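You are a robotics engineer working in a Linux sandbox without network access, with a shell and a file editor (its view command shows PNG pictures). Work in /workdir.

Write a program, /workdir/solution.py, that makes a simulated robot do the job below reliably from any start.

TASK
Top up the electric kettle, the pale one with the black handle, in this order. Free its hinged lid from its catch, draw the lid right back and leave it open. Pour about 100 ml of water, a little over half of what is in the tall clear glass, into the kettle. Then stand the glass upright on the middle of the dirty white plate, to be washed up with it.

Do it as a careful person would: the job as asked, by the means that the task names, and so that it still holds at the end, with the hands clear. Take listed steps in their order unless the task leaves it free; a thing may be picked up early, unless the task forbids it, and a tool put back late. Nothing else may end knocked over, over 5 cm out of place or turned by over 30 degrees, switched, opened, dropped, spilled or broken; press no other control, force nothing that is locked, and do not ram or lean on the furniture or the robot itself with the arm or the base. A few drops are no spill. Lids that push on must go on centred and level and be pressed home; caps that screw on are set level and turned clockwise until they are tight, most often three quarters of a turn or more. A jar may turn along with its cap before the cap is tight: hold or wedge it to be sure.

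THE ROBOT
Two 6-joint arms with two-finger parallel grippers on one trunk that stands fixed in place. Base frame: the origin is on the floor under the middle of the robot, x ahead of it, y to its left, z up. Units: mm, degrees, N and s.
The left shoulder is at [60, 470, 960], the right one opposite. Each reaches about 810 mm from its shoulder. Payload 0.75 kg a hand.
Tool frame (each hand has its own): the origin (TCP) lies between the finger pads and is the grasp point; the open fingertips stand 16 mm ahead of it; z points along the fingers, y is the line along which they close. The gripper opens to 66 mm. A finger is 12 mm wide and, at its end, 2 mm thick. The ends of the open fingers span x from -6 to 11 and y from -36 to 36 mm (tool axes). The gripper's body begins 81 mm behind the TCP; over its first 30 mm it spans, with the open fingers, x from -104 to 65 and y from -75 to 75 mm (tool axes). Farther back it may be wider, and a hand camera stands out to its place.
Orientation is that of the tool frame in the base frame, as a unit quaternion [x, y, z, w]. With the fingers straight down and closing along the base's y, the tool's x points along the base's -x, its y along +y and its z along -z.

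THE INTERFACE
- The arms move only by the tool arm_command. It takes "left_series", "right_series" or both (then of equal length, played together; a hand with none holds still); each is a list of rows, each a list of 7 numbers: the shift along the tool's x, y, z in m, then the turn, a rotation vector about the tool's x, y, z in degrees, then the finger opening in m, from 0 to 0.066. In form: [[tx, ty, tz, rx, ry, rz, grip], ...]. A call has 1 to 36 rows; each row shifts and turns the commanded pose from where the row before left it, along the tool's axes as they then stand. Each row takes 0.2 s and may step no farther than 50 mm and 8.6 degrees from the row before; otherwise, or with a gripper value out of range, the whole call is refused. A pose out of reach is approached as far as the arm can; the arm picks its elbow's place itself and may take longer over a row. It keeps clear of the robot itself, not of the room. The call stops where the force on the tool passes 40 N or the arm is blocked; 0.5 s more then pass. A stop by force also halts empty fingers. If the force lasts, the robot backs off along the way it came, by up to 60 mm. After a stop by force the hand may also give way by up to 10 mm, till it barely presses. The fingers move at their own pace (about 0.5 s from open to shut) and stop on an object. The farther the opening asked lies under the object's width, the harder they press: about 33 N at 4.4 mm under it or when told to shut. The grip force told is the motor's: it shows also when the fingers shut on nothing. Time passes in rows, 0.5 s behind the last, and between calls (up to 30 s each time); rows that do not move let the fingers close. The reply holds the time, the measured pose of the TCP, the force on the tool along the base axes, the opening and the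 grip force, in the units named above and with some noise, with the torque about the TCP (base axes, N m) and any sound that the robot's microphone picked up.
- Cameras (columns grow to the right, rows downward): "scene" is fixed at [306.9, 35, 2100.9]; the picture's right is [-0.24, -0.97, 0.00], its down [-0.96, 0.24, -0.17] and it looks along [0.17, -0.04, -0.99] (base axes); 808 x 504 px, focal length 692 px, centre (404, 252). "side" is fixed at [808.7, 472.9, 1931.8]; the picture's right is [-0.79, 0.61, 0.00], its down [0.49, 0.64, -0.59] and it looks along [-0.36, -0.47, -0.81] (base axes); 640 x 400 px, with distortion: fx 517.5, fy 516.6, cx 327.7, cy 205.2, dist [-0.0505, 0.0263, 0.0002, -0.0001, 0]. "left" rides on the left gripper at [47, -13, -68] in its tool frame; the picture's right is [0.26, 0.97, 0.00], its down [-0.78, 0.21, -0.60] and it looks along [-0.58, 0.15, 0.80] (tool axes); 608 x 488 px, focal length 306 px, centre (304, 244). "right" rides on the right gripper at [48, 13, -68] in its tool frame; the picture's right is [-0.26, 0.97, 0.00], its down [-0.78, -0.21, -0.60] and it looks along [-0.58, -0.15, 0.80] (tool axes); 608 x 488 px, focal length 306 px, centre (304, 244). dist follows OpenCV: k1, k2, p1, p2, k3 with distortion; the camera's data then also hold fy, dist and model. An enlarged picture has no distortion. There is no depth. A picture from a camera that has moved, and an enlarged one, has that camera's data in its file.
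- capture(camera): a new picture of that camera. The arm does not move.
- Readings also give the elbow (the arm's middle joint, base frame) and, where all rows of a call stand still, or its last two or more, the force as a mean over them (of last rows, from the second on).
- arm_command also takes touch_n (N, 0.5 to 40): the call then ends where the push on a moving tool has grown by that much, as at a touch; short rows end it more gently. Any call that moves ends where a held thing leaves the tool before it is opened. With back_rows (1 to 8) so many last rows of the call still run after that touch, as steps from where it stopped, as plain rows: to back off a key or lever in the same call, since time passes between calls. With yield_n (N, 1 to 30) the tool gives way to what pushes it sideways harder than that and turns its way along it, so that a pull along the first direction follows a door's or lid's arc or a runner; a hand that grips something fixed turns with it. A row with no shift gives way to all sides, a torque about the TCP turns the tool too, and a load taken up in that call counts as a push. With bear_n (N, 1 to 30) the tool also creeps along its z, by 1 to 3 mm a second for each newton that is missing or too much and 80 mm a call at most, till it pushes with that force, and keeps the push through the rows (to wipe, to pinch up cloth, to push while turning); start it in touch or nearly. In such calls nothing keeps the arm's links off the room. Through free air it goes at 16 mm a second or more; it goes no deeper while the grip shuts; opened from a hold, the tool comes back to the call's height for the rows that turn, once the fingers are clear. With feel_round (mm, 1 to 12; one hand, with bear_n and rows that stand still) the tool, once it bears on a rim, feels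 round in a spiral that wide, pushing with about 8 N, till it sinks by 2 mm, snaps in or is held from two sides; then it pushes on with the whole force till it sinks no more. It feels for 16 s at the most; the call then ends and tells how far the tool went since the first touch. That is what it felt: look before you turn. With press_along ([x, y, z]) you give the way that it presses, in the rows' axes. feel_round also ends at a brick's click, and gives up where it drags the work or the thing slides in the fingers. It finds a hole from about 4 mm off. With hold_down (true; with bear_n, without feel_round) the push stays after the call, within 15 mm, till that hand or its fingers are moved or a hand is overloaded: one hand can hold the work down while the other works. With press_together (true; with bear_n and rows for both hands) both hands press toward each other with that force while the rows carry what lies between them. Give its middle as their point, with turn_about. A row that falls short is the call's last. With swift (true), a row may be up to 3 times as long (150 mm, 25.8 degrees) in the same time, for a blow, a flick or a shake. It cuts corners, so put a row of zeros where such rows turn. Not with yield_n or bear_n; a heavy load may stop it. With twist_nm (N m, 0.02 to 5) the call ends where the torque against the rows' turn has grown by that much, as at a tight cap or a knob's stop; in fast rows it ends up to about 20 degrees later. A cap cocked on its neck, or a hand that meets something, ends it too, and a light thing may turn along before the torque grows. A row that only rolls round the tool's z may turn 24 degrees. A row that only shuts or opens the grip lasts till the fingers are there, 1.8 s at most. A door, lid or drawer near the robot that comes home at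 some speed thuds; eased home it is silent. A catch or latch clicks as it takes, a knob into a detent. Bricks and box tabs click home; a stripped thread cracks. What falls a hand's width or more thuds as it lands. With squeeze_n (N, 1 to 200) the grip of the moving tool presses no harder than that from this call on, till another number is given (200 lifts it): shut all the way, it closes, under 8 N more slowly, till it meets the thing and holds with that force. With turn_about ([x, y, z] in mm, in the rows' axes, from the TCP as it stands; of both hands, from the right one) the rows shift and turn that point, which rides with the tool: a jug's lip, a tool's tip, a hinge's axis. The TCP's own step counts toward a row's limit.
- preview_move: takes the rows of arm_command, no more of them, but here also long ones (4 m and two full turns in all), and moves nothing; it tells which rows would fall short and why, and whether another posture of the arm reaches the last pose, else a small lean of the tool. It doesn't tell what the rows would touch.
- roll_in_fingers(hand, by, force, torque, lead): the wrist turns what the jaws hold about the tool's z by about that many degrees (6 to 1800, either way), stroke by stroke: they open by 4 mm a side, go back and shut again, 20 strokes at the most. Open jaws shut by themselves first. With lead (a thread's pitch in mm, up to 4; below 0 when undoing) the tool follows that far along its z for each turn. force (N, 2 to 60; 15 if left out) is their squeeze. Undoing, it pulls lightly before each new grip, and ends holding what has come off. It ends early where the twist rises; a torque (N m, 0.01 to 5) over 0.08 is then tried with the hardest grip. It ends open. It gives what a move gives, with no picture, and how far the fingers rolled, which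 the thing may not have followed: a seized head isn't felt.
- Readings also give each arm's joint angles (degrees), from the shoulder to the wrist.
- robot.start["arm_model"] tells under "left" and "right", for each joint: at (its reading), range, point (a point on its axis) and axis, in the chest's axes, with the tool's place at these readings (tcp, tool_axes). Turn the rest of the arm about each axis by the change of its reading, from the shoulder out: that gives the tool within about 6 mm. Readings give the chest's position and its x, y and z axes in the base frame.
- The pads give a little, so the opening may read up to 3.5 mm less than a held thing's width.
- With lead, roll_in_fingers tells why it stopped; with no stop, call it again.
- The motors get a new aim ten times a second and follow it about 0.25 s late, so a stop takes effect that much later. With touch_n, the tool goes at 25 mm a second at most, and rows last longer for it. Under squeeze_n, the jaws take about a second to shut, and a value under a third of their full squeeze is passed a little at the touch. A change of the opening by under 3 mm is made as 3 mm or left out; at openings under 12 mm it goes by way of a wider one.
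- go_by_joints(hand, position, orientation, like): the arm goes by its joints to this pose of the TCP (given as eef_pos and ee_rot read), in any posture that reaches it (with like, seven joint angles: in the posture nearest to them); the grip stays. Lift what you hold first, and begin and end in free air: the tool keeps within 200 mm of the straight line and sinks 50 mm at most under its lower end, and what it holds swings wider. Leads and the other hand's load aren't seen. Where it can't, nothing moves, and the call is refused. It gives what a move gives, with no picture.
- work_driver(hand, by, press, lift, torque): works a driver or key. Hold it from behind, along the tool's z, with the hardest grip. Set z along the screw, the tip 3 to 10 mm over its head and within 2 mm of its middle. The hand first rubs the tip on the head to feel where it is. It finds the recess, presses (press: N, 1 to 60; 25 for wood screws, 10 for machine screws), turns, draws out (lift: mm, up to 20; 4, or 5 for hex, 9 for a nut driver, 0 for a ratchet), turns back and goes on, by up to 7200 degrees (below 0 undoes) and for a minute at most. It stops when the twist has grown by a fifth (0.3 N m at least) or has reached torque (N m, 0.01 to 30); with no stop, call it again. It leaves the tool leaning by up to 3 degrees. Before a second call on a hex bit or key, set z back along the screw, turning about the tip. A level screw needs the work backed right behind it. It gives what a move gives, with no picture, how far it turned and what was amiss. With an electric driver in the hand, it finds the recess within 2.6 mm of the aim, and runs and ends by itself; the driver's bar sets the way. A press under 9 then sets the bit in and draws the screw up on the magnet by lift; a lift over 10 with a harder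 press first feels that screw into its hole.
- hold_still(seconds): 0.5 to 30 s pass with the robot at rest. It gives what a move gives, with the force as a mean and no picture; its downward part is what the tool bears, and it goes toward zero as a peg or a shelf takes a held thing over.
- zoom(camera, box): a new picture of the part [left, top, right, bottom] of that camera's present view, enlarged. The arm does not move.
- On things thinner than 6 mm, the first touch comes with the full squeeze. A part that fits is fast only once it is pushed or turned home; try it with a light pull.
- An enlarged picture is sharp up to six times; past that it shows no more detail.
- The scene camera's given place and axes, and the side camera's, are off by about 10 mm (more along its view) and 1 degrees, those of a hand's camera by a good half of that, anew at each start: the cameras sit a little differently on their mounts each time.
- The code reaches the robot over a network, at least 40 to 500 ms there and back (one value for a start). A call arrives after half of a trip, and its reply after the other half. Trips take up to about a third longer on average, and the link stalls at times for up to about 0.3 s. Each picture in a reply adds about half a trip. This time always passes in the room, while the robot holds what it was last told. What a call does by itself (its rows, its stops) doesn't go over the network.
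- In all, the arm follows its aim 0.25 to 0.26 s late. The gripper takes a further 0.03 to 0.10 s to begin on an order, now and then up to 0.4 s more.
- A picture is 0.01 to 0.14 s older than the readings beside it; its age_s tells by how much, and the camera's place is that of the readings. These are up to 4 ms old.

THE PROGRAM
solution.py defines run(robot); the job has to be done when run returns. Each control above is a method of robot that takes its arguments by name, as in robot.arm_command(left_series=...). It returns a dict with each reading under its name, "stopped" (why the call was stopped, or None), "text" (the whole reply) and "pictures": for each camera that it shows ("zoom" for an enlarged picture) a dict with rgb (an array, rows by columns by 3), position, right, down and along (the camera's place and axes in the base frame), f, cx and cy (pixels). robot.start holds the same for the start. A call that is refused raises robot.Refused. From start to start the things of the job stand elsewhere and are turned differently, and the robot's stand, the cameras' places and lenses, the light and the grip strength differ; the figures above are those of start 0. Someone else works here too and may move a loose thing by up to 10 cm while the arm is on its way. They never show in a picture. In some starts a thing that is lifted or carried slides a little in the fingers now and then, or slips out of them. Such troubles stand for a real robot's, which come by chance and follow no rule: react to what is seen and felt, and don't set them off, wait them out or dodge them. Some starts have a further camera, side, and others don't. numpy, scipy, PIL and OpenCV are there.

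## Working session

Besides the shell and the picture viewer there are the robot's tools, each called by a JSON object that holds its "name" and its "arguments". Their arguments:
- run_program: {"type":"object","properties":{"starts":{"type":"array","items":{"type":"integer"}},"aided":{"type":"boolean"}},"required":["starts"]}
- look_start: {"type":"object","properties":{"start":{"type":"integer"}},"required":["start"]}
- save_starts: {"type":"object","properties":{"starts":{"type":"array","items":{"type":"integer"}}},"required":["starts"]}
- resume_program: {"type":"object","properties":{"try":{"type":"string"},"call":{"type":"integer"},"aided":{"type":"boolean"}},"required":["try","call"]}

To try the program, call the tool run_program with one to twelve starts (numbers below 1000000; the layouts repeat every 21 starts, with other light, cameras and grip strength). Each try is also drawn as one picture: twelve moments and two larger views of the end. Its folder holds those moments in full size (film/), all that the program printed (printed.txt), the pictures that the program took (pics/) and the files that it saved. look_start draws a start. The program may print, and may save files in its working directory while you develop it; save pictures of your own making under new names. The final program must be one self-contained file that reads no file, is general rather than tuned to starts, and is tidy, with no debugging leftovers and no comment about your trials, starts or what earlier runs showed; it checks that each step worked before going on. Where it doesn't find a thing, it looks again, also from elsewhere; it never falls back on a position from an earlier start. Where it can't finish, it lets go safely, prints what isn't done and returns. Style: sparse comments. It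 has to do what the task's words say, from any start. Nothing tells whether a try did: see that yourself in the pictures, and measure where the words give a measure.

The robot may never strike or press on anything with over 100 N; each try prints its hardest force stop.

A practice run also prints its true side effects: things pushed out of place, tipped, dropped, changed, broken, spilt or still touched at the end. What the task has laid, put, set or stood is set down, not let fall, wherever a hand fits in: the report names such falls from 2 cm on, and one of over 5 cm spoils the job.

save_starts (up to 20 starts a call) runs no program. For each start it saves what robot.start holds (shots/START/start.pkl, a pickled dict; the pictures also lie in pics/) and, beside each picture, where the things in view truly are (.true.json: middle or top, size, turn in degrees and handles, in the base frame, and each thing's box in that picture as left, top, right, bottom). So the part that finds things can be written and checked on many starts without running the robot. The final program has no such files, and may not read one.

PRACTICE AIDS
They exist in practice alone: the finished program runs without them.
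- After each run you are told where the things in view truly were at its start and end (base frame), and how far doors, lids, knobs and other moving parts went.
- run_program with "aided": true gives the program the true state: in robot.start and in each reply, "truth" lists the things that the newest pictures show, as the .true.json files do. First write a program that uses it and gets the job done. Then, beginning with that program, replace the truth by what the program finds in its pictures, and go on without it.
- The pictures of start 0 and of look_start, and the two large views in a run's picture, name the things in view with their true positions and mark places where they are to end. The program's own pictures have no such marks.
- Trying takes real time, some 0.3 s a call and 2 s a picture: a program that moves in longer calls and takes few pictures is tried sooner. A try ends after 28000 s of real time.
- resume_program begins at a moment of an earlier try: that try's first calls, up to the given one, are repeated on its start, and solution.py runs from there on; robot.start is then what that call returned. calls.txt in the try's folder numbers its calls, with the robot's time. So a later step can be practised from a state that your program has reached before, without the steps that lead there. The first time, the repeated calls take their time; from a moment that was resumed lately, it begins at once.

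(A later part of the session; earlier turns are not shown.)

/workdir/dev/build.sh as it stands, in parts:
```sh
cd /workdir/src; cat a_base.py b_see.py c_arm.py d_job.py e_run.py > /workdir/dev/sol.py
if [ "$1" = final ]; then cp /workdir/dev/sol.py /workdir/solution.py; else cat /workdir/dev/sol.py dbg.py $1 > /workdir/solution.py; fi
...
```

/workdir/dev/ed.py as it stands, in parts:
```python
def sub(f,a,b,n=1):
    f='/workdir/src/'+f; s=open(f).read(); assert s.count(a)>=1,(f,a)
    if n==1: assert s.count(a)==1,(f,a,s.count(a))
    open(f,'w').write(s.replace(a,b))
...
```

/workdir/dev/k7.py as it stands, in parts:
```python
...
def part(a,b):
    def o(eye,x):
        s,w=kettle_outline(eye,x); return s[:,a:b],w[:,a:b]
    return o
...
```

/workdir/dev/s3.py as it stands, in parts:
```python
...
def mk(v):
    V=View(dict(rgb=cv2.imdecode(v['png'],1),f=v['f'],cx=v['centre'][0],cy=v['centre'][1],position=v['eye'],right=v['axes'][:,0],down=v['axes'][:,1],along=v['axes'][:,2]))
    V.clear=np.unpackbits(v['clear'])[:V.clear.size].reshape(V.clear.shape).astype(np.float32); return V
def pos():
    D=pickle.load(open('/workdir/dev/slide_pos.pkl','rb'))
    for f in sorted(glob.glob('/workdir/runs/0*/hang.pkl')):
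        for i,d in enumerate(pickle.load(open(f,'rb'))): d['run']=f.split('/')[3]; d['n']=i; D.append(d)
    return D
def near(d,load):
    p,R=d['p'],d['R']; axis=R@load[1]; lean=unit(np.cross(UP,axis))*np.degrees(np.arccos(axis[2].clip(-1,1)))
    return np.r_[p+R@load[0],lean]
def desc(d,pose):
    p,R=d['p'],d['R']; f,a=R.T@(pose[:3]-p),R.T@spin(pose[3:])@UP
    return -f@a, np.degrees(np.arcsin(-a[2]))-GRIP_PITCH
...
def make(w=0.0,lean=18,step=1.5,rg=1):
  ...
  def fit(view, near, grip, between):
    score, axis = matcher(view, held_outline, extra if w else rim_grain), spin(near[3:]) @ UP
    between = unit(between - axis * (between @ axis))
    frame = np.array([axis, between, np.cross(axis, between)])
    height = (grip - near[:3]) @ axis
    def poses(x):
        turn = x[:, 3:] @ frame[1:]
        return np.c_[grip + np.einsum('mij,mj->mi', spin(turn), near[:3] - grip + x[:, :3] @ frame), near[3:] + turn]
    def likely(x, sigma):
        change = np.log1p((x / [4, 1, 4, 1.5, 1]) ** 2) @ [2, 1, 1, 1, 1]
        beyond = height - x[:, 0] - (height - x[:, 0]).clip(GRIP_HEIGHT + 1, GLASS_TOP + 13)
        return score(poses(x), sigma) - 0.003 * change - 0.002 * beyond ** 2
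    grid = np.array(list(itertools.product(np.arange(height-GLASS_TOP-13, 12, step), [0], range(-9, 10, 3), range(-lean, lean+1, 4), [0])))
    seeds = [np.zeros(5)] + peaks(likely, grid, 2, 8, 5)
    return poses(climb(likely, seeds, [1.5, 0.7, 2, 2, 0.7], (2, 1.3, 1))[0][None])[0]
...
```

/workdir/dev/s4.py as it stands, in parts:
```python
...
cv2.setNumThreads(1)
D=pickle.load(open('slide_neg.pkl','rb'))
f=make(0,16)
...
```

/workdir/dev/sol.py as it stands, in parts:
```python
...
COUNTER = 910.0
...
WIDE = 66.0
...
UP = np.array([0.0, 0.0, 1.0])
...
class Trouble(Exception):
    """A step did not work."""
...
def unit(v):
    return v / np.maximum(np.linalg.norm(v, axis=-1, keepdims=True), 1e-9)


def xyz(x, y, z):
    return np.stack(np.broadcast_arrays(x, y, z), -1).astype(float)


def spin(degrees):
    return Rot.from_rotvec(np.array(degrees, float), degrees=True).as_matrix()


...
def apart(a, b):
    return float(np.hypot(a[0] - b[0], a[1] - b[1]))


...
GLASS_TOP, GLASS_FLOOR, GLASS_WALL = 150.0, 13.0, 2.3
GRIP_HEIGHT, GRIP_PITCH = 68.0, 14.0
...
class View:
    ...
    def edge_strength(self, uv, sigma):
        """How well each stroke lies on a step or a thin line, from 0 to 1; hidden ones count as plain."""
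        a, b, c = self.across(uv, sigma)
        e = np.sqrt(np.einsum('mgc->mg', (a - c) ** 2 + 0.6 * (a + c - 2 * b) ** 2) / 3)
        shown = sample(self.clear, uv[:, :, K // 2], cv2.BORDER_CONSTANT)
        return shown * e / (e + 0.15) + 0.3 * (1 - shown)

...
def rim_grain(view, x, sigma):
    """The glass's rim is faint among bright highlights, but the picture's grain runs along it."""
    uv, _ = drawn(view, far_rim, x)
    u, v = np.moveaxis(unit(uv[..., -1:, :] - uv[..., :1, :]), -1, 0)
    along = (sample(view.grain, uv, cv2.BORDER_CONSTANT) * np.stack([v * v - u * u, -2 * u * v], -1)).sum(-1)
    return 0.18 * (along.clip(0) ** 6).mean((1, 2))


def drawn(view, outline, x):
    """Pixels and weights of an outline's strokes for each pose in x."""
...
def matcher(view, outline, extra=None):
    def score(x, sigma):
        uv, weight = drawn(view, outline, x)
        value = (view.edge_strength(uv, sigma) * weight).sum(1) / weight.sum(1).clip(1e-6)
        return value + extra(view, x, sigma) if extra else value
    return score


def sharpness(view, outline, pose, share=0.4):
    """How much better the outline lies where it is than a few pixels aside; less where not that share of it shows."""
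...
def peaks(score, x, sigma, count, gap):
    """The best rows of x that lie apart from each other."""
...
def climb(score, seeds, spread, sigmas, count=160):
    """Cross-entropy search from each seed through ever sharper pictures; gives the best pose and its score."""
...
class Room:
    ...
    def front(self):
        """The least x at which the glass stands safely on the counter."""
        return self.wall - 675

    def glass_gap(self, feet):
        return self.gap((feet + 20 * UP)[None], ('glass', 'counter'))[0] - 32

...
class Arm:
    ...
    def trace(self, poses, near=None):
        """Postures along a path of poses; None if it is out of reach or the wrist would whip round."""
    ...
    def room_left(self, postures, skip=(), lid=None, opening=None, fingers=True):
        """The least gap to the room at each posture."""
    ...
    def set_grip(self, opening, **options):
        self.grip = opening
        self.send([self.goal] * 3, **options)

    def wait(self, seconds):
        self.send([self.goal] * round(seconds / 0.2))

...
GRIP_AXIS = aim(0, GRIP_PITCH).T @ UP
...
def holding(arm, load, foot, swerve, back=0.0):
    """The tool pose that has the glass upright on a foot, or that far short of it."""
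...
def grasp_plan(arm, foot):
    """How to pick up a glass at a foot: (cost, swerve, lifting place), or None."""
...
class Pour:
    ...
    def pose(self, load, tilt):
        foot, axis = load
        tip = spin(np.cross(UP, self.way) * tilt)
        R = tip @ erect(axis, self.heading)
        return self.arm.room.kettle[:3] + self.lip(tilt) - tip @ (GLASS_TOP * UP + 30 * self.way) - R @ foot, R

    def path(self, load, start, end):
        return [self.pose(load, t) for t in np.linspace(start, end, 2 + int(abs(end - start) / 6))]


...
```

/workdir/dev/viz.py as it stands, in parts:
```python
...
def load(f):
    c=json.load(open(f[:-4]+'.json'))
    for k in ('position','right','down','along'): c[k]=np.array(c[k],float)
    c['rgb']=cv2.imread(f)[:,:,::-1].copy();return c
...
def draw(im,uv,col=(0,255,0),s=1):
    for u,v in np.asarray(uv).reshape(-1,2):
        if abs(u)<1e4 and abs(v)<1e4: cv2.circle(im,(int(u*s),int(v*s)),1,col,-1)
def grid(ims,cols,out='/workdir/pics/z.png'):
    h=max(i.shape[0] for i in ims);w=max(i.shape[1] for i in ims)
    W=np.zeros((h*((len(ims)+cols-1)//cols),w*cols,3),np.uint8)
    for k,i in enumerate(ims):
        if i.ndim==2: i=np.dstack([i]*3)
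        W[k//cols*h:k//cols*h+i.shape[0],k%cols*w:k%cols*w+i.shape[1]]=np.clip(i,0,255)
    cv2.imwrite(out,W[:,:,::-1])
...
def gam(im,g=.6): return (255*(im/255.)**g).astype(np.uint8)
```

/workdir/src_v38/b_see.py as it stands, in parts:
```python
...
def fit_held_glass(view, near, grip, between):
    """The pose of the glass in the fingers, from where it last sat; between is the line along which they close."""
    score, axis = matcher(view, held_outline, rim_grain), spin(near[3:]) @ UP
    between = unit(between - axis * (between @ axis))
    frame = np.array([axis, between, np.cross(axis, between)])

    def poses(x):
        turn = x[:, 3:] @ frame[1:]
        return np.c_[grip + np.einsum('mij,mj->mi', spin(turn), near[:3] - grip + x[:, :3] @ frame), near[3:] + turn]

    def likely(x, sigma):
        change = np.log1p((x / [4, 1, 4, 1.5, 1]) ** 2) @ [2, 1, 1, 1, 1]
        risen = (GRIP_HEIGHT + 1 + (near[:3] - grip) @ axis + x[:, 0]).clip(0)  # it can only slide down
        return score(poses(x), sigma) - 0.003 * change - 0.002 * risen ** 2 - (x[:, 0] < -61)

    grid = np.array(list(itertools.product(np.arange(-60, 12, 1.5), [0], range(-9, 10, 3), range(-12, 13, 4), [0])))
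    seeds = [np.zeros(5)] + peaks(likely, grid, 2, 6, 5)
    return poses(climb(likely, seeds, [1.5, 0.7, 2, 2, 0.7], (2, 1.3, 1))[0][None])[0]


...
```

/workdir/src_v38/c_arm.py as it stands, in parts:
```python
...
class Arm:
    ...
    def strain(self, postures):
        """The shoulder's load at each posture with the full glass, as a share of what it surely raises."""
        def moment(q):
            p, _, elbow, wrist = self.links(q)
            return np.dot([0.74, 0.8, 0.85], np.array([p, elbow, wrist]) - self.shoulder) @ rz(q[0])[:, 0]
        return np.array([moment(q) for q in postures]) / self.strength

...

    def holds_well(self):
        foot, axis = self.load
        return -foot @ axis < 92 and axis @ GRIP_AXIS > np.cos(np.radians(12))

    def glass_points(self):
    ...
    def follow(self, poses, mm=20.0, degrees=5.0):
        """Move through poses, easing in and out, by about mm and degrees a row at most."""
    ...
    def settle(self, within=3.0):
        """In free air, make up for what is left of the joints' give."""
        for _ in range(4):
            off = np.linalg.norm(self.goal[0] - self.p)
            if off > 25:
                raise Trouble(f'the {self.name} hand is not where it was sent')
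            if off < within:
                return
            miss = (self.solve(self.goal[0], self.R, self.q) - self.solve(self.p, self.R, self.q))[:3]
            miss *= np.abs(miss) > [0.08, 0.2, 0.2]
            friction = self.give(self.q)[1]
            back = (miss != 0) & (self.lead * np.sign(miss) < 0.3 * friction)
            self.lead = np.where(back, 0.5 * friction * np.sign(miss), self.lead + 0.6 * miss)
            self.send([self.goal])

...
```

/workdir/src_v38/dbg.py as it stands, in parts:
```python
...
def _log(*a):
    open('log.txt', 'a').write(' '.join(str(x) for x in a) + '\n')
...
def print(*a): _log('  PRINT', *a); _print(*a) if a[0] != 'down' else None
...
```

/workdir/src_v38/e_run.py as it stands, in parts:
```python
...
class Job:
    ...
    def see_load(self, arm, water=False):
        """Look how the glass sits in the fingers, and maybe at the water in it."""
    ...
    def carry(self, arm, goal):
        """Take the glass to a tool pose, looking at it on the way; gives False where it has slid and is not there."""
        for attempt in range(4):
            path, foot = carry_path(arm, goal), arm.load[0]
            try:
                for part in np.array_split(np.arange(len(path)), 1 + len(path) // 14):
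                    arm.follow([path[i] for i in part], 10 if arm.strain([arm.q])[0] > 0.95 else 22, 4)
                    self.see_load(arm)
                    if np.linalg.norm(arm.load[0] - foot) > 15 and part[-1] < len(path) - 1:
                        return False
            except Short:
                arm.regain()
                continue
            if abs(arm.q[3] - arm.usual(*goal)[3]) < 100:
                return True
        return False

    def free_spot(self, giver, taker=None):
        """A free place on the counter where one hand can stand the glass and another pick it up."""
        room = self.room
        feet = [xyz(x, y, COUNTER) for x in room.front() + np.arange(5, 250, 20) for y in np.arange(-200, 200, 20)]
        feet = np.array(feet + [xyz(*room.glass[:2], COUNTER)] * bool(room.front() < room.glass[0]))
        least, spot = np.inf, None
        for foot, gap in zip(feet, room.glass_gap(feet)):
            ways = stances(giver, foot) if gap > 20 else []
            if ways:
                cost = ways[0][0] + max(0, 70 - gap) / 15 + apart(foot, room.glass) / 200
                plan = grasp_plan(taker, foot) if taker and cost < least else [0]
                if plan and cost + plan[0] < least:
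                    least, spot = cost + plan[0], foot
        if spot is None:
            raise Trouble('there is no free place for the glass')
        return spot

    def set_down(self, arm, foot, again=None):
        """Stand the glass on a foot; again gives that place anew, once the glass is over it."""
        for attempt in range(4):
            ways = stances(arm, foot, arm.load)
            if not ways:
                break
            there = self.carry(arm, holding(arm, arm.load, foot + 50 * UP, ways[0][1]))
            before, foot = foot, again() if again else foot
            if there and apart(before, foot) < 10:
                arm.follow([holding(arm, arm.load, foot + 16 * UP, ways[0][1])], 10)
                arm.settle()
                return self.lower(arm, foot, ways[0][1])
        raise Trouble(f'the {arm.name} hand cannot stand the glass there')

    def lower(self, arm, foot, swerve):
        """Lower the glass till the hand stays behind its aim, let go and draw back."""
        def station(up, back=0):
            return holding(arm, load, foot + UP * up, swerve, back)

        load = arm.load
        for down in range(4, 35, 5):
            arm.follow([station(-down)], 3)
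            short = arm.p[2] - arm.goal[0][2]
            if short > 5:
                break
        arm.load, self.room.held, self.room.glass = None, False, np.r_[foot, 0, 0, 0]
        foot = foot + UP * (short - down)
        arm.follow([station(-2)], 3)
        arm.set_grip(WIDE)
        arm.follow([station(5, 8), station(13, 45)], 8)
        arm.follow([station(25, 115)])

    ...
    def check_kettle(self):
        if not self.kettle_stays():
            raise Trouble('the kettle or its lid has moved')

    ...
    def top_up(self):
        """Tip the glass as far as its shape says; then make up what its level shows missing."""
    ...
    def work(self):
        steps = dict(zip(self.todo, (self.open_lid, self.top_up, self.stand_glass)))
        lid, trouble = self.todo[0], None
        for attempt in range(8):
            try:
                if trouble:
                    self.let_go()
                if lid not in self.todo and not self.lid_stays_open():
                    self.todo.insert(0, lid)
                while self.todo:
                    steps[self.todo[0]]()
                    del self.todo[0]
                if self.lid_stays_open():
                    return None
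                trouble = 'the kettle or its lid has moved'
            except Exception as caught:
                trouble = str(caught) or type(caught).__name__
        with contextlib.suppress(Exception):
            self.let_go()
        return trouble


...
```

```bash
cd /workdir/dev; cat > s5.py <<'E'
from s3 import *
from viz import grid,gam,draw
D=pickle.load(open('slide_neg.pkl','rb'))
H=[D[i] for i in (672,1027,1068,1102,1166,1167,1169)]
pickle.dump(H,open('slide_hard.pkl','wb')); del D
ims=[]
for d in H:
    V=mk(d['view']); pose=make(0,16)(V,near(d,d['before']),d['p'],d['R'][:,1]); im=gam(V.rgb.copy(),.8)
    draw(im,drawn(V,held_outline,pose[None])[0],(255,0,0)); draw(im,drawn(V,held_outline,near(d,d['after'])[None])[0],(0,255,0))
    ims.append(cv2.resize(im[::-1,::-1],None,fx=.75,fy=.75,interpolation=cv2.INTER_AREA))
    s=''
    for P in (near(d,d['after']),pose):
        x=P[None]; s+=' | h%.0f m%.3f g%.3f a%.3f'%(desc(d,P)[0],matcher(V,held_outline)(x,1)[0],rim_grain(V,x,1)[0],V.edge_strength(drawn(V,above_rim,x)[0],1).mean())
    print(d['run'],s)
grid(ims,4)
for d in pos():
    V=mk(d['view']); P=make(0,16)(V,near(d,d['before']),d['p'],d['R'][:,1]); x=P[None]
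    if desc(d,P)[0]<125: continue
    s=''
    for P in (near(d,d['before']),P):
        x=P[None]; s+=' | h%.0f m%.3f g%.3f a%.3f'%(desc(d,P)[0],matcher(V,held_outline)(x,1)[0],rim_grain(V,x,1)[0],V.edge_strength(drawn(V,above_rim,x)[0],1).mean())
    print(d['run'],s)
E
python3 s5.py
```

```text
034_start1045  | h83 m0.320 g0.042 a0.214 | h152 m0.359 g0.078 a0.157
035_start1081  | h71 m0.361 g0.065 a0.115 | h139 m0.374 g0.104 a0.145
035_start1102  | h71 m0.331 g0.023 a0.251 | h164 m0.345 g0.059 a0.193
036_start1073  | h86 m0.350 g0.055 a0.246 | h165 m0.338 g0.136 a0.373
036_start1081  | h71 m0.357 g0.069 a0.126 | h140 m0.378 g0.101 a0.201
036_start1081  | h71 m0.365 g0.071 a0.130 | h140 m0.381 g0.101 a0.219
036_start1081  | h70 m0.350 g0.073 a0.137 | h162 m0.356 g0.109 a0.230
038_start1083  | h73 m0.187 g0.004 a0.233 | h160 m0.389 g0.053 a0.181
038_start1083  | h73 m0.168 g0.000 a0.278 | h161 m0.433 g0.127 a0.190
038_start1083  | h73 m0.186 g0.001 a0.236 | h162 m0.430 g0.131 a0.154
038_start1083  | h73 m0.193 g0.000 a0.251 | h163 m0.436 g0.112 a0.204
039_start0  | h72 m0.241 g0.007 a0.300 | h133 m0.376 g0.072 a0.374
039_start0  | h72 m0.254 g0.003 a0.300 | h133 m0.373 g0.087 a0.261
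039_start18  | h71 m0.193 g0.004 a0.300 | h148 m0.354 g0.096 a0.180
039_start18  | h71 m0.207 g0.002 a0.300 | h148 m0.360 g0.092 a0.119
039_start7  | h71 m0.175 g0.001 a0.180 | h134 m0.368 g0.034 a0.048
039_start7  | h71 m0.184 g0.000 a0.182 | h138 m0.350 g0.025 a0.077
039_start7  | h71 m0.150 g0.001 a0.127 | h134 m0.355 g0.020 a0.044
039_start7  | h71 m0.171 g0.004 a0.117 | h145 m0.355 g0.039 a0.061
039_start7  | h71 m0.182 g0.001 a0.146 | h144 m0.346 g0.053 a0.087
039_start7  | h71 m0.157 g0.001 a0.119 | h142 m0.378 g0.051 a0.096
039_start7  | h71 m0.159 g0.001 a0.162 | h150 m0.394 g0.046 a0.078
039_start7  | h71 m0.169 g0.001 a0.146 | h150 m0.369 g0.048 a0.081
039_start7  | h71 m0.151 g0.001 a0.111 | h149 m0.360 g0.051 a0.074
039_start7  | h71 m0.167 g0.000 a0.168 | h154 m0.400 g0.049 a0.130
039_start7  | h71 m0.146 g0.001 a0.184 | h154 m0.373 g0.044 a0.106
039_start7  | h71 m0.147 g0.001 a0.140 | h153 m0.382 g0.051 a0.079
```

View /workdir/pics/z.png

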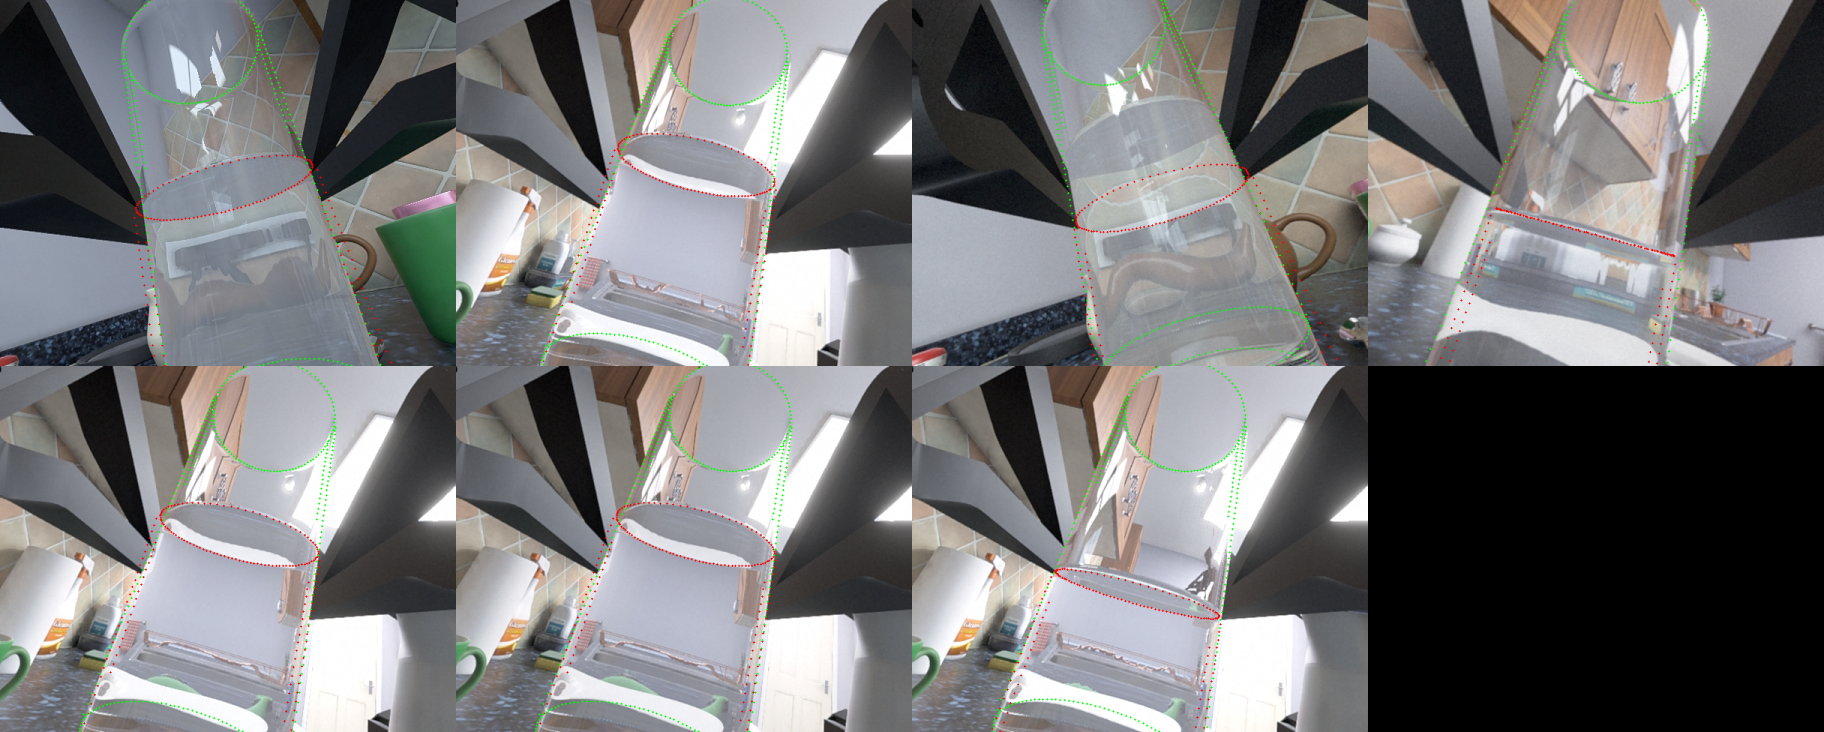

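```bash
cd /workdir/dev; cat > s6.py <<'E'
from s3 import *
H=pickle.load(open('slide_hard.pkl','rb'))
def both(view, near, grip, between):
    score, axis = matcher(view, held_outline, rim_grain), spin(near[3:]) @ UP
    between = unit(between - axis * (between @ axis))
    frame = np.array([axis, between, np.cross(axis, between)])
    height = (grip - near[:3]) @ axis
    def poses(x):
        turn = x[:, 3:] @ frame[1:]
        return np.c_[grip + np.einsum('mij,mj->mi', spin(turn), near[:3] - grip + x[:, :3] @ frame), near[3:] + turn]
    out=[]
    for lo,hi in ((0,90),(90,120),(120,170)):
      def likely(x, sigma):
        change = np.log1p((x / [4, 1, 4, 1.5, 1]) ** 2) @ [2, 1, 1, 1, 1]
        h=height - x[:, 0]
        beyond = h - h.clip(max(lo,GRIP_HEIGHT + 1), min(hi,GLASS_TOP + 13))
        return score(poses(x), sigma) - 0.003 * change - 0.002 * beyond ** 2
      grid = np.array(list(itertools.product(height-np.arange(max(lo,60),min(hi,164),1.5), [0], range(-9, 10, 3), range(-16,17, 4), [0])))
      seeds = [np.zeros(5)]*(lo==0) + peaks(likely, grid, 2, 5, 5)
      x,v=climb(likely, seeds, [1.5, 0.7, 2, 2, 0.7], (2, 1.3, 1)); out.append((poses(x[None])[0],v))
    return out
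for d in H+pos():
    V=mk(d['view']); r=both(V,near(d,d['before']),d['p'],d['R'][:,1])
    print(d['run'],d['n'],' | '.join('h%3.0f v%.3f s%.2f'%(desc(d,P)[0],v,sharpness(V,held_outline,P)) for P,v in r),'  far-near %.3f far-mid %.3f mid-near %.3f'%(r[2][1]-r[0][1],r[2][1]-r[1][1],r[1][1]-r[0][1]),flush=True)
E
python3 s6.py
```

```text
034_start1045 44 h 74 v0.337 s0.09 | h 90 v0.297 s0.12 | h152 v0.389 s0.24   far-near 0.053 far-mid 0.093 mid-near -0.040
035_start1081 61 h 72 v0.427 s0.15 | h120 v0.334 s0.11 | h139 v0.433 s0.23   far-near 0.006 far-mid 0.099 mid-near -0.093
035_start1102 60 h 71 v0.349 s0.13 | h 88 v0.288 s0.10 | h164 v0.359 s0.15   far-near 0.010 far-mid 0.072 mid-near -0.062
036_start1073 66 h 86 v0.390 s0.11 | h 91 v0.361 s0.09 | h165 v0.417 s0.13   far-near 0.027 far-mid 0.056 mid-near -0.029
036_start1081 71 h 71 v0.425 s0.13 | h120 v0.332 s0.11 | h140 v0.435 s0.25   far-near 0.010 far-mid 0.102 mid-near -0.092
036_start1081 73 h 71 v0.436 s0.14 | h120 v0.342 s0.12 | h141 v0.436 s0.25   far-near 0.001 far-mid 0.094 mid-near -0.093
036_start1081 77 h 72 v0.414 s0.13 | h109 v0.316 s0.09 | h162 v0.419 s0.19   far-near 0.005 far-mid 0.103 mid-near -0.098
038_start1083 226 h 89 v0.266 s0.06 | h110 v0.292 s0.09 | h160 v0.399 s0.21   far-near 0.134 far-mid 0.107 mid-near 0.026
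038_start1083 230 h 73 v0.327 s0.07 | h116 v0.318 s0.09 | h161 v0.506 s0.24   far-near 0.179 far-mid 0.188 mid-near -0.009
038_start1083 234 h 74 v0.331 s0.10 | h116 v0.317 s0.10 | h162 v0.500 s0.21   far-near 0.169 far-mid 0.183 mid-near -0.014
038_start1083 237 h 87 v0.275 s0.08 | h100 v0.269 s0.07 | h163 v0.492 s0.25   far-near 0.217 far-mid 0.223 mid-near -0.006
039_start0 0 h 78 v0.383 s0.12 | h100 v0.457 s0.20 | h164 v0.369 s0.13   far-near -0.014 far-mid -0.088 mid-near 0.074
039_start0 1 h 73 v0.341 s0.11 | h 90 v0.292 s0.10 | h132 v0.411 s0.19   far-near 0.070 far-mid 0.119 mid-near -0.049
039_start0 2 h 75 v0.319 s0.09 | h109 v0.301 s0.09 | h133 v0.423 s0.21   far-near 0.104 far-mid 0.122 mid-near -0.018
039_start18 0 h 89 v0.338 s0.09 | h107 v0.400 s0.24 | h125 v0.306 s0.15   far-near -0.032 far-mid -0.093 mid-near 0.061
039_start18 1 h 90 v0.305 s0.08 | h103 v0.391 s0.16 | h166 v0.304 s0.15   far-near -0.001 far-mid -0.088 mid-near 0.087
039_start18 2 h 72 v0.284 s0.08 | h102 v0.358 s0.13 | h161 v0.281 s0.11   far-near -0.003 far-mid -0.077 mid-near 0.074
039_start18 3 h 77 v0.272 s0.07 | h114 v0.357 s0.18 | h118 v0.313 s0.16   far-near 0.041 far-mid -0.044 mid-near 0.085
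039_start18 4 h 82 v0.273 s0.09 | h 90 v0.263 s0.07 | h148 v0.403 s0.16   far-near 0.131 far-mid 0.140 mid-near -0.010
039_start18 5 h 76 v0.287 s0.09 | h 97 v0.288 s0.11 | h148 v0.406 s0.17   far-near 0.119 far-mid 0.118 mid-near 0.001
039_start3 0 h 89 v0.364 s0.12 | h101 v0.480 s0.24 | h164 v0.355 s0.13   far-near -0.008 far-mid -0.125 mid-near 0.117
039_start3 1 h 87 v0.413 s0.14 | h103 v0.466 s0.24 | h162 v0.393 s0.15   far-near -0.019 far-mid -0.073 mid-near 0.054
039_start7 0 h 91 v0.312 s0.12 | h103 v0.372 s0.18 | h162 v0.290 s0.10   far-near -0.022 far-mid -0.082 mid-near 0.060
039_start7 1 h 88 v0.312 s0.13 | h102 v0.363 s0.15 | h164 v0.299 s0.13   far-near -0.013 far-mid -0.065 mid-near 0.051
039_start7 2 h 91 v0.327 s0.09 | h101 v0.396 s0.18 | h165 v0.321 s0.13   far-near -0.006 far-mid -0.074 mid-near 0.068
039_start7 3 h 88 v0.273 s0.07 | h117 v0.361 s0.16 | h119 v0.361 s0.17   far-near 0.088 far-mid -0.000 mid-near 0.088
039_start7 4 h 73 v0.279 s0.09 | h120 v0.355 s0.18 | h120 v0.355 s0.18   far-near 0.076 far-mid -0.000 mid-near 0.076
039_start7 5 h 74 v0.279 s0.08 | h118 v0.369 s0.18 | h119 v0.365 s0.18   far-near 0.086 far-mid -0.003 mid-near 0.090
039_start7 6 h 75 v0.283 s0.08 | h120 v0.277 s0.09 | h134 v0.363 s0.15   far-near 0.080 far-mid 0.086 mid-near -0.006
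039_start7 7 h 71 v0.272 s0.07 | h102 v0.296 s0.10 | h138 v0.335 s0.18   far-near 0.063 far-mid 0.039 mid-near 0.024
039_start7 8 h 87 v0.265 s0.08 | h 93 v0.285 s0.10 | h136 v0.334 s0.17   far-near 0.069 far-mid 0.049 mid-near 0.020
039_start7 9 h 85 v0.259 s0.08 | h119 v0.234 s0.07 | h146 v0.339 s0.17   far-near 0.080 far-mid 0.104 mid-near -0.024
039_start7 10 h 72 v0.257 s0.07 | h100 v0.268 s0.09 | h144 v0.352 s0.17   far-near 0.094 far-mid 0.084 mid-near 0.011
039_start7 11 h 79 v0.260 s0.06 | h118 v0.252 s0.09 | h142 v0.381 s0.21   far-near 0.120 far-mid 0.128 mid-near -0.008
039_start7 12 h 81 v0.268 s0.08 | h121 v0.307 s0.09 | h150 v0.397 s0.21   far-near 0.128 far-mid 0.090 mid-near 0.038
039_start7 13 h 77 v0.276 s0.08 | h120 v0.261 s0.09 | h150 v0.374 s0.22   far-near 0.098 far-mid 0.113 mid-near -0.015
039_start7 14 h 72 v0.274 s0.06 | h120 v0.323 s0.11 | h149 v0.364 s0.18   far-near 0.091 far-mid 0.041 mid-near 0.049
039_start7 15 h 69 v0.270 s0.07 | h120 v0.283 s0.09 | h154 v0.403 s0.23   far-near 0.133 far-mid 0.120 mid-near 0.013
039_start7 16 h 72 v0.277 s0.09 | h119 v0.247 s0.08 | h154 v0.369 s0.22   far-near 0.092 far-mid 0.122 mid-near -0.030
039_start7 17 h 72 v0.283 s0.07 | h120 v0.282 s0.10 | h153 v0.384 s0.20   far-near 0.102 far-mid 0.102 mid-near -0.000
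039_start7 18 h 85 v0.266 s0.06 | h100 v0.339 s0.15 | h120 v0.274 s0.10   far-near 0.008 far-mid -0.065 mid-near 0.073
039_start7 19 h 88 v0.269 s0.09 | h101 v0.342 s0.16 | h162 v0.295 s0.14   far-near 0.027 far-mid -0.046 mid-near 0.073
039_start7 20 h 89 v0.323 s0.08 | h 99 v0.359 s0.15 | h148 v0.287 s0.10   far-near -0.036 far-mid -0.072 mid-near 0.036
039_start7 21 h 87 v0.306 s0.10 | h118 v0.383 s0.14 | h123 v0.380 s0.18   far-near 0.073 far-mid -0.004 mid-near 0.077
039_start7 22 h 75 v0.281 s0.08 | h120 v0.336 s0.16 | h123 v0.340 s0.18   far-near 0.059 far-mid 0.004 mid-near 0.055
```

```bash
cd /workdir; python3 - <<'E'
import sys; sys.path.insert(0,'/workdir/dev')
from ed import *
sub('b_see.py','''    frame = np.array([axis, between, np.cross(axis, between)])
''','''    frame, height = np.array([axis, between, np.cross(axis, between)]), (grip - near[:3]) @ axis
    lowest, highest = GRIP_HEIGHT + 1, GLASS_TOP + 13
''')
between('b_see.py','''        risen = (GRIP''','''    seeds = [np.zeros(5)]''','''        held_at = height - x[:, 0]
        beyond = held_at - held_at.clip(lowest, highest)
        doubt = ((held_at - 110) / 25).clip(0, 1)   # the water's edge looks like the rim of a glass that has slid far
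        return score(poses(x), sigma) - 0.003 * change - 0.002 * beyond ** 2 - 0.04 * doubt

    slides = height - np.arange(lowest - 6, highest, 1.5)
    grid = np.array(list(itertools.product(slides, [0], range(-9, 10, 3), range(-16, 17, 4), [0])))
''')
sub('b_see.py','peaks(likely, grid, 2, 6, 5)','peaks(likely, grid, 2, 8, 5)')
sub('c_arm.py','''    def holds_well(self):
        foot, axis = self.load
        return -foot @ axis < 92 and axis @ GRIP_AXIS > np.cos(np.radians(12))
''','''    def slid(self):
        """How far the glass sits below its usual place in the fingers."""
        return -self.load[0] @ self.load[1] - GRIP_HEIGHT

    def holds_well(self):
        return self.slid() < 24 and self.load[1] @ GRIP_AXIS > np.cos(np.radians(12))
''')
sub('c_arm.py','''            self.lead = np.where(back, 0.5 * friction * np.sign(miss), self.lead + 0.6 * miss)
''','''            more = (self.lead + 0.6 * miss).clip(-friction - 0.9, friction + 0.9)
            self.lead = np.where(back, 0.5 * friction * np.sign(miss), more)
''')
sub('e_run.py','''1 + len(path) // 14):
                    arm.follow([path[i] for i in part], 10 if arm.strain([arm.q])[0] > 0.95 else 22, 4)
''','''1 + len(path) // 9):
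                    arm.follow([path[i] for i in part], 10, 3)
''')
sub('e_run.py','''and part[-1] < len(path) - 1:
                        return False
''','''and part[-1] < len(path) - 1:
                        if arm.slid() > 45:
                            raise Trouble('the glass has slid to its rim')
                        return False
''')
sub('e_run.py','''        """A free place on the counter where one hand can stand the glass and another pick it up."""
''','''        """A free place on the counter where a hand can stand the glass: for another to take it, or else close by."""
''')
sub('e_run.py','''                cost = ways[0][0] + max(0, 70 - gap) / 15 + apart(foot, room.glass) / 200
                plan = grasp_plan(taker, foot) if taker and cost < least else [0]
''','''                far = apart(foot, room.glass) / 200 if taker else apart(foot, giver.p) / 40
                cost = ways[0][0] + max(0, 70 - gap) / 15 + far
                plan = cost < least and grasp_plan(taker or giver, foot)
''')
sub('e_run.py','''            there = self.carry(arm, holding(arm, arm.load, foot + 50 * UP, ways[0][1]))
''','''            swerve = ways[0][1]
            there = self.carry(arm, holding(arm, arm.load, foot + 50 * UP, swerve))
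''')
sub('e_run.py','''                arm.follow([holding(arm, arm.load, foot + 16 * UP, ways[0][1])], 10)
                arm.settle()
                return self.lower(arm, foot, ways[0][1])
''','''                arm.follow([holding(arm, arm.load, foot + 24 * UP, swerve)], 10)
                self.see_load(arm)
                arm.follow([holding(arm, arm.load, foot + 16 * UP, swerve)], 10)
                arm.settle()
                return self.lower(arm, foot, swerve)
''')
sub('e_run.py','for down in range(4, 35, 5):','for down in range(4, 35 + int(max(arm.slid(), 0)), 5):')
sub('e_run.py','for attempt in range(8):','for attempt in range(10):')
E
sh dev/build.sh; grep -n "def fit_held_glass" -A26 src/b_see.py; cat > dev/s7.py <<'E'
from s3 import *
H=pickle.load(open('slide_hard.pkl','rb'))
for d in H+pos():
    V=mk(d['view']); P=sol.fit_held_glass(V,near(d,d['before']),d['p'],d['R'][:,1])
    Q=sol.fit_held_glass(V,P,d['p'],d['R'][:,1])
    print(d['run'],d['n'],'T %.0f'%(d['p'][2]-d['T']['centre'][2]+75) if d.get('T') else '','%.0f %.0f'%desc(d,P),'again %.0f %.0f'%desc(d,Q),end=' ; ')
E
cd dev; python3 s7.py
```

```text
323:def fit_held_glass(view, near, grip, between):
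324-    """The pose of the glass in the fingers, from where it last sat; between is the line along which they close."""
325-    score, axis = matcher(view, held_outline, rim_grain), spin(near[3:]) @ UP
326-    between = unit(between - axis * (between @ axis))
327-    frame, height = np.array([axis, between, np.cross(axis, between)]), (grip - near[:3]) @ axis
328-    lowest, highest = GRIP_HEIGHT + 1, GLASS_TOP + 13
329-
330-    def poses(x):
331-        turn = x[:, 3:] @ frame[1:]
332-        return np.c_[grip + np.einsum('mij,mj->mi', spin(turn), near[:3] - grip + x[:, :3] @ frame), near[3:] + turn]
333-
334-    def likely(x, sigma):
335-        change = np.log1p((x / [4, 1, 4, 1.5, 1]) ** 2) @ [2, 1, 1, 1, 1]
336-        held_at = height - x[:, 0]
337-        beyond = held_at - held_at.clip(lowest, highest)
338-        doubt = ((held_at - 110) / 25).clip(0, 1)   # the water's edge looks like the rim of a glass that has slid far
339-        return score(poses(x), sigma) - 0.003 * change - 0.002 * beyond ** 2 - 0.04 * doubt
340-
341-    slides = height - np.arange(lowest - 6, highest, 1.5)
342-    grid = np.array(list(itertools.product(slides, [0], range(-9, 10, 3), range(-16, 17, 4), [0])))
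343-    seeds = [np.zeros(5)] + peaks(likely, grid, 2, 8, 5)
344-    return poses(climb(likely, seeds, [1.5, 0.7, 2, 2, 0.7], (2, 1.3, 1))[0][None])[0]
345-
346-
347-LEVELS = np.arange(22, 118, 0.25)
348-
349-
034_start1045 44  152 4 again 152 5 ; 035_start1081 61  71 -0 again 72 1 ; 035_start1102 60  71 0 again 71 0 ; 036_start1073 66  86 3 again 86 3 ; 036_start1081 71  70 -1 again 69 -1 ; 036_start1081 73  71 -0 again 71 -0 ; 036_start1081 77  72 0 again 69 -2 ; 038_start1083 226  160 1 again 160 1 ; 038_start1083 230  161 16 again 161 16 ; 038_start1083 234  162 16 again 162 16 ; 038_start1083 237  163 14 again 163 15 ; 039_start0 0 T 106 100 -1 again 100 -1 ; 039_start0 1 T 139 132 -1 again 133 -1 ; 039_start0 2 T 139 133 -1 again 133 -1 ; 039_start18 0 T 106 107 3 again 107 3 ; 039_start18 1 T 106 103 0 again 103 0 ; 039_start18 2 T 106 102 0 again 102 -0 ; 039_start18 3 T 117 114 -10 again 114 -10 ; 039_start18 4 T 151 148 -3 again 148 -3 ; 039_start18 5 T 151 148 -2 again 148 -2 ; 039_start3 0 T 107 101 9 again 101 9 ; 039_start3 1 T 105 103 11 again 103 11 ; 039_start7 0 T 104 103 -0 again 103 -0 ; 039_start7 1 T 104 102 -1 again 102 -1 ; 039_start7 2 T 103 102 -1 again 101 -1 ; 039_start7 3 T 119 117 -2 again 117 -2 ; 039_start7 4 T 120 120 0 again 120 0 ; 039_start7 5 T 119 118 -0 again 117 -1 ; 039_start7 6 T 136 134 1 again 134 1 ; 039_start7 7 T 135 102 3 again 102 3 ; 039_start7 8 T 136 136 3 again 136 3 ; 039_start7 9 T 145 146 -7 again 145 -8 ; 039_start7 10 T 144 144 -12 again 144 -11 ; 039_start7 11 T 144 142 -13 again 142 -13 ; 039_start7 12 T 150 150 5 again 150 5 ; 039_start7 13 T 149 150 6 again 150 6 ; 039_start7 14 T 149 149 5 again 149 6 ; 039_start7 15 T 154 154 3 again 154 3 ; 039_start7 16 T 153 154 4 again 154 4 ; 039_start7 17 T 153 153 4 again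 153 4 ; 039_start7 18 T 103 100 -11 again 100 -11 ; 039_start7 19 T 104 101 -10 again 101 -10 ; 039_start7 20 T 104 101 -10 again 101 -10 ; 039_start7 21 T 123 118 7 again 118 7 ; 039_start7 22 T 121 120 9 again 119 8 ; 
```

```bash
cd /workdir; python3 - <<'E'
import sys; sys.path.insert(0,'/workdir/dev')
from ed import *
between('e_run.py','''        self.check_kettle()
        try:
            arm.follow(pour.path(arm.load, 0, brim)''','''    def top_up(self):''','''        self.check_kettle()
        load = arm.load
        try:
            arm.follow(pour.path(load, 0, brim), 15, 4)
            self.see_load(arm)
            if not arm.holds_well():
                raise Trouble('the glass slides in the fingers')
            load = arm.load
            arm.follow([pour.pose(load, brim)], 10)
            arm.settle()
            tilt = target - 1.5 + np.clip(brim - arm.tilt(), -3, 3)
            arm.follow(pour.path(load, brim, tilt), 5, 0.7)
            for _ in range(3):
                more = min(target - arm.tilt(), 3)
                if more < 0.3:
                    break
                arm.follow(pour.path(load, tilt, tilt + more), 5, 0.5)
                tilt += more
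            arm.wait(4)
        finally:
            if arm.load is not None:
                self.tipped, self.levels = max(self.tipped, arm.tilt()), []
                if arm.tilt() > brim:
                    arm.follow(pour.path(load, arm.tilt(), brim)[1:], 10, 2.5)
                    arm.wait(1)
                arm.follow(pour.path(load, min(arm.tilt(), brim), 0), 15, 4)

''')
E
cat > dev/x_slide.py <<'E'

# dev: stands in for a long slide, behind the program's back, somewhere in a carry
_X = dict(rng=None, done=0, legs=0, inside=False)
_see = Job.see_load; _carry = Job.carry
def _carry2(self, arm, goal):
    _X['inside'] = True
    try: return _carry(self, arm, goal)
    finally: _X['inside'] = False
def _see2(self, arm, water=False):
    if _X['rng'] is None: _X['rng'] = np.random.default_rng(int(abs(self.robot.start['pictures']['scene']['position'][0] * 10)))
    rng = _X['rng']
    foot = arm.p + arm.R @ arm.load[0]
    if _X['inside'] and _X['done'] < 2 + (self.tipped > 0) and arm.slid() < 15 and foot[2] < COUNTER + 125 and foot[0] > self.room.front() - 20 and self.room.glass_gap(xyz(*foot[:2], COUNTER)[None])[0] > 8 and rng.random() < .6:
        (p, R), load, d = arm.goal, arm.load, rng.choice([35, 55, 70, 80])
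        down = foot[2] - COUNTER
        d = min(d, down + 3)
        qs = arm.trace([(p - t * UP, R) for t in np.linspace(0, down + 5, 8)], arm.q)
        if qs is not None and arm.room_left(qs, ('glass', 'load', 'counter', 'plate'), opening=WIDE).min() > 10 and arm.strain(qs).max() < .99:
            _X['done'] += 1
            _log('XSLIDE', d, foot); _SUM.append(f'[slide {d:.0f}]')
            arm.follow([(p - (down + 4) * UP, R)], 8)
            arm.load = None; z = arm.p[2]
            arm.set_grip(WIDE)
            arm.follow([(xyz(*p[:2], z + d), R)], 8)
            arm.set_grip(0); arm.load = load
            arm.follow([(p, R)], 8)
    return _see(self, arm, water)
Job.see_load = _see2; Job.carry = _carry2
E
sh dev/build.sh /workdir/dev/x_slide.py; cd dev; timeout 500 python3 dry.py 1 0 1 2>&1 | tail -25
```

```text
21 runs 0 failed 0 with trouble
```

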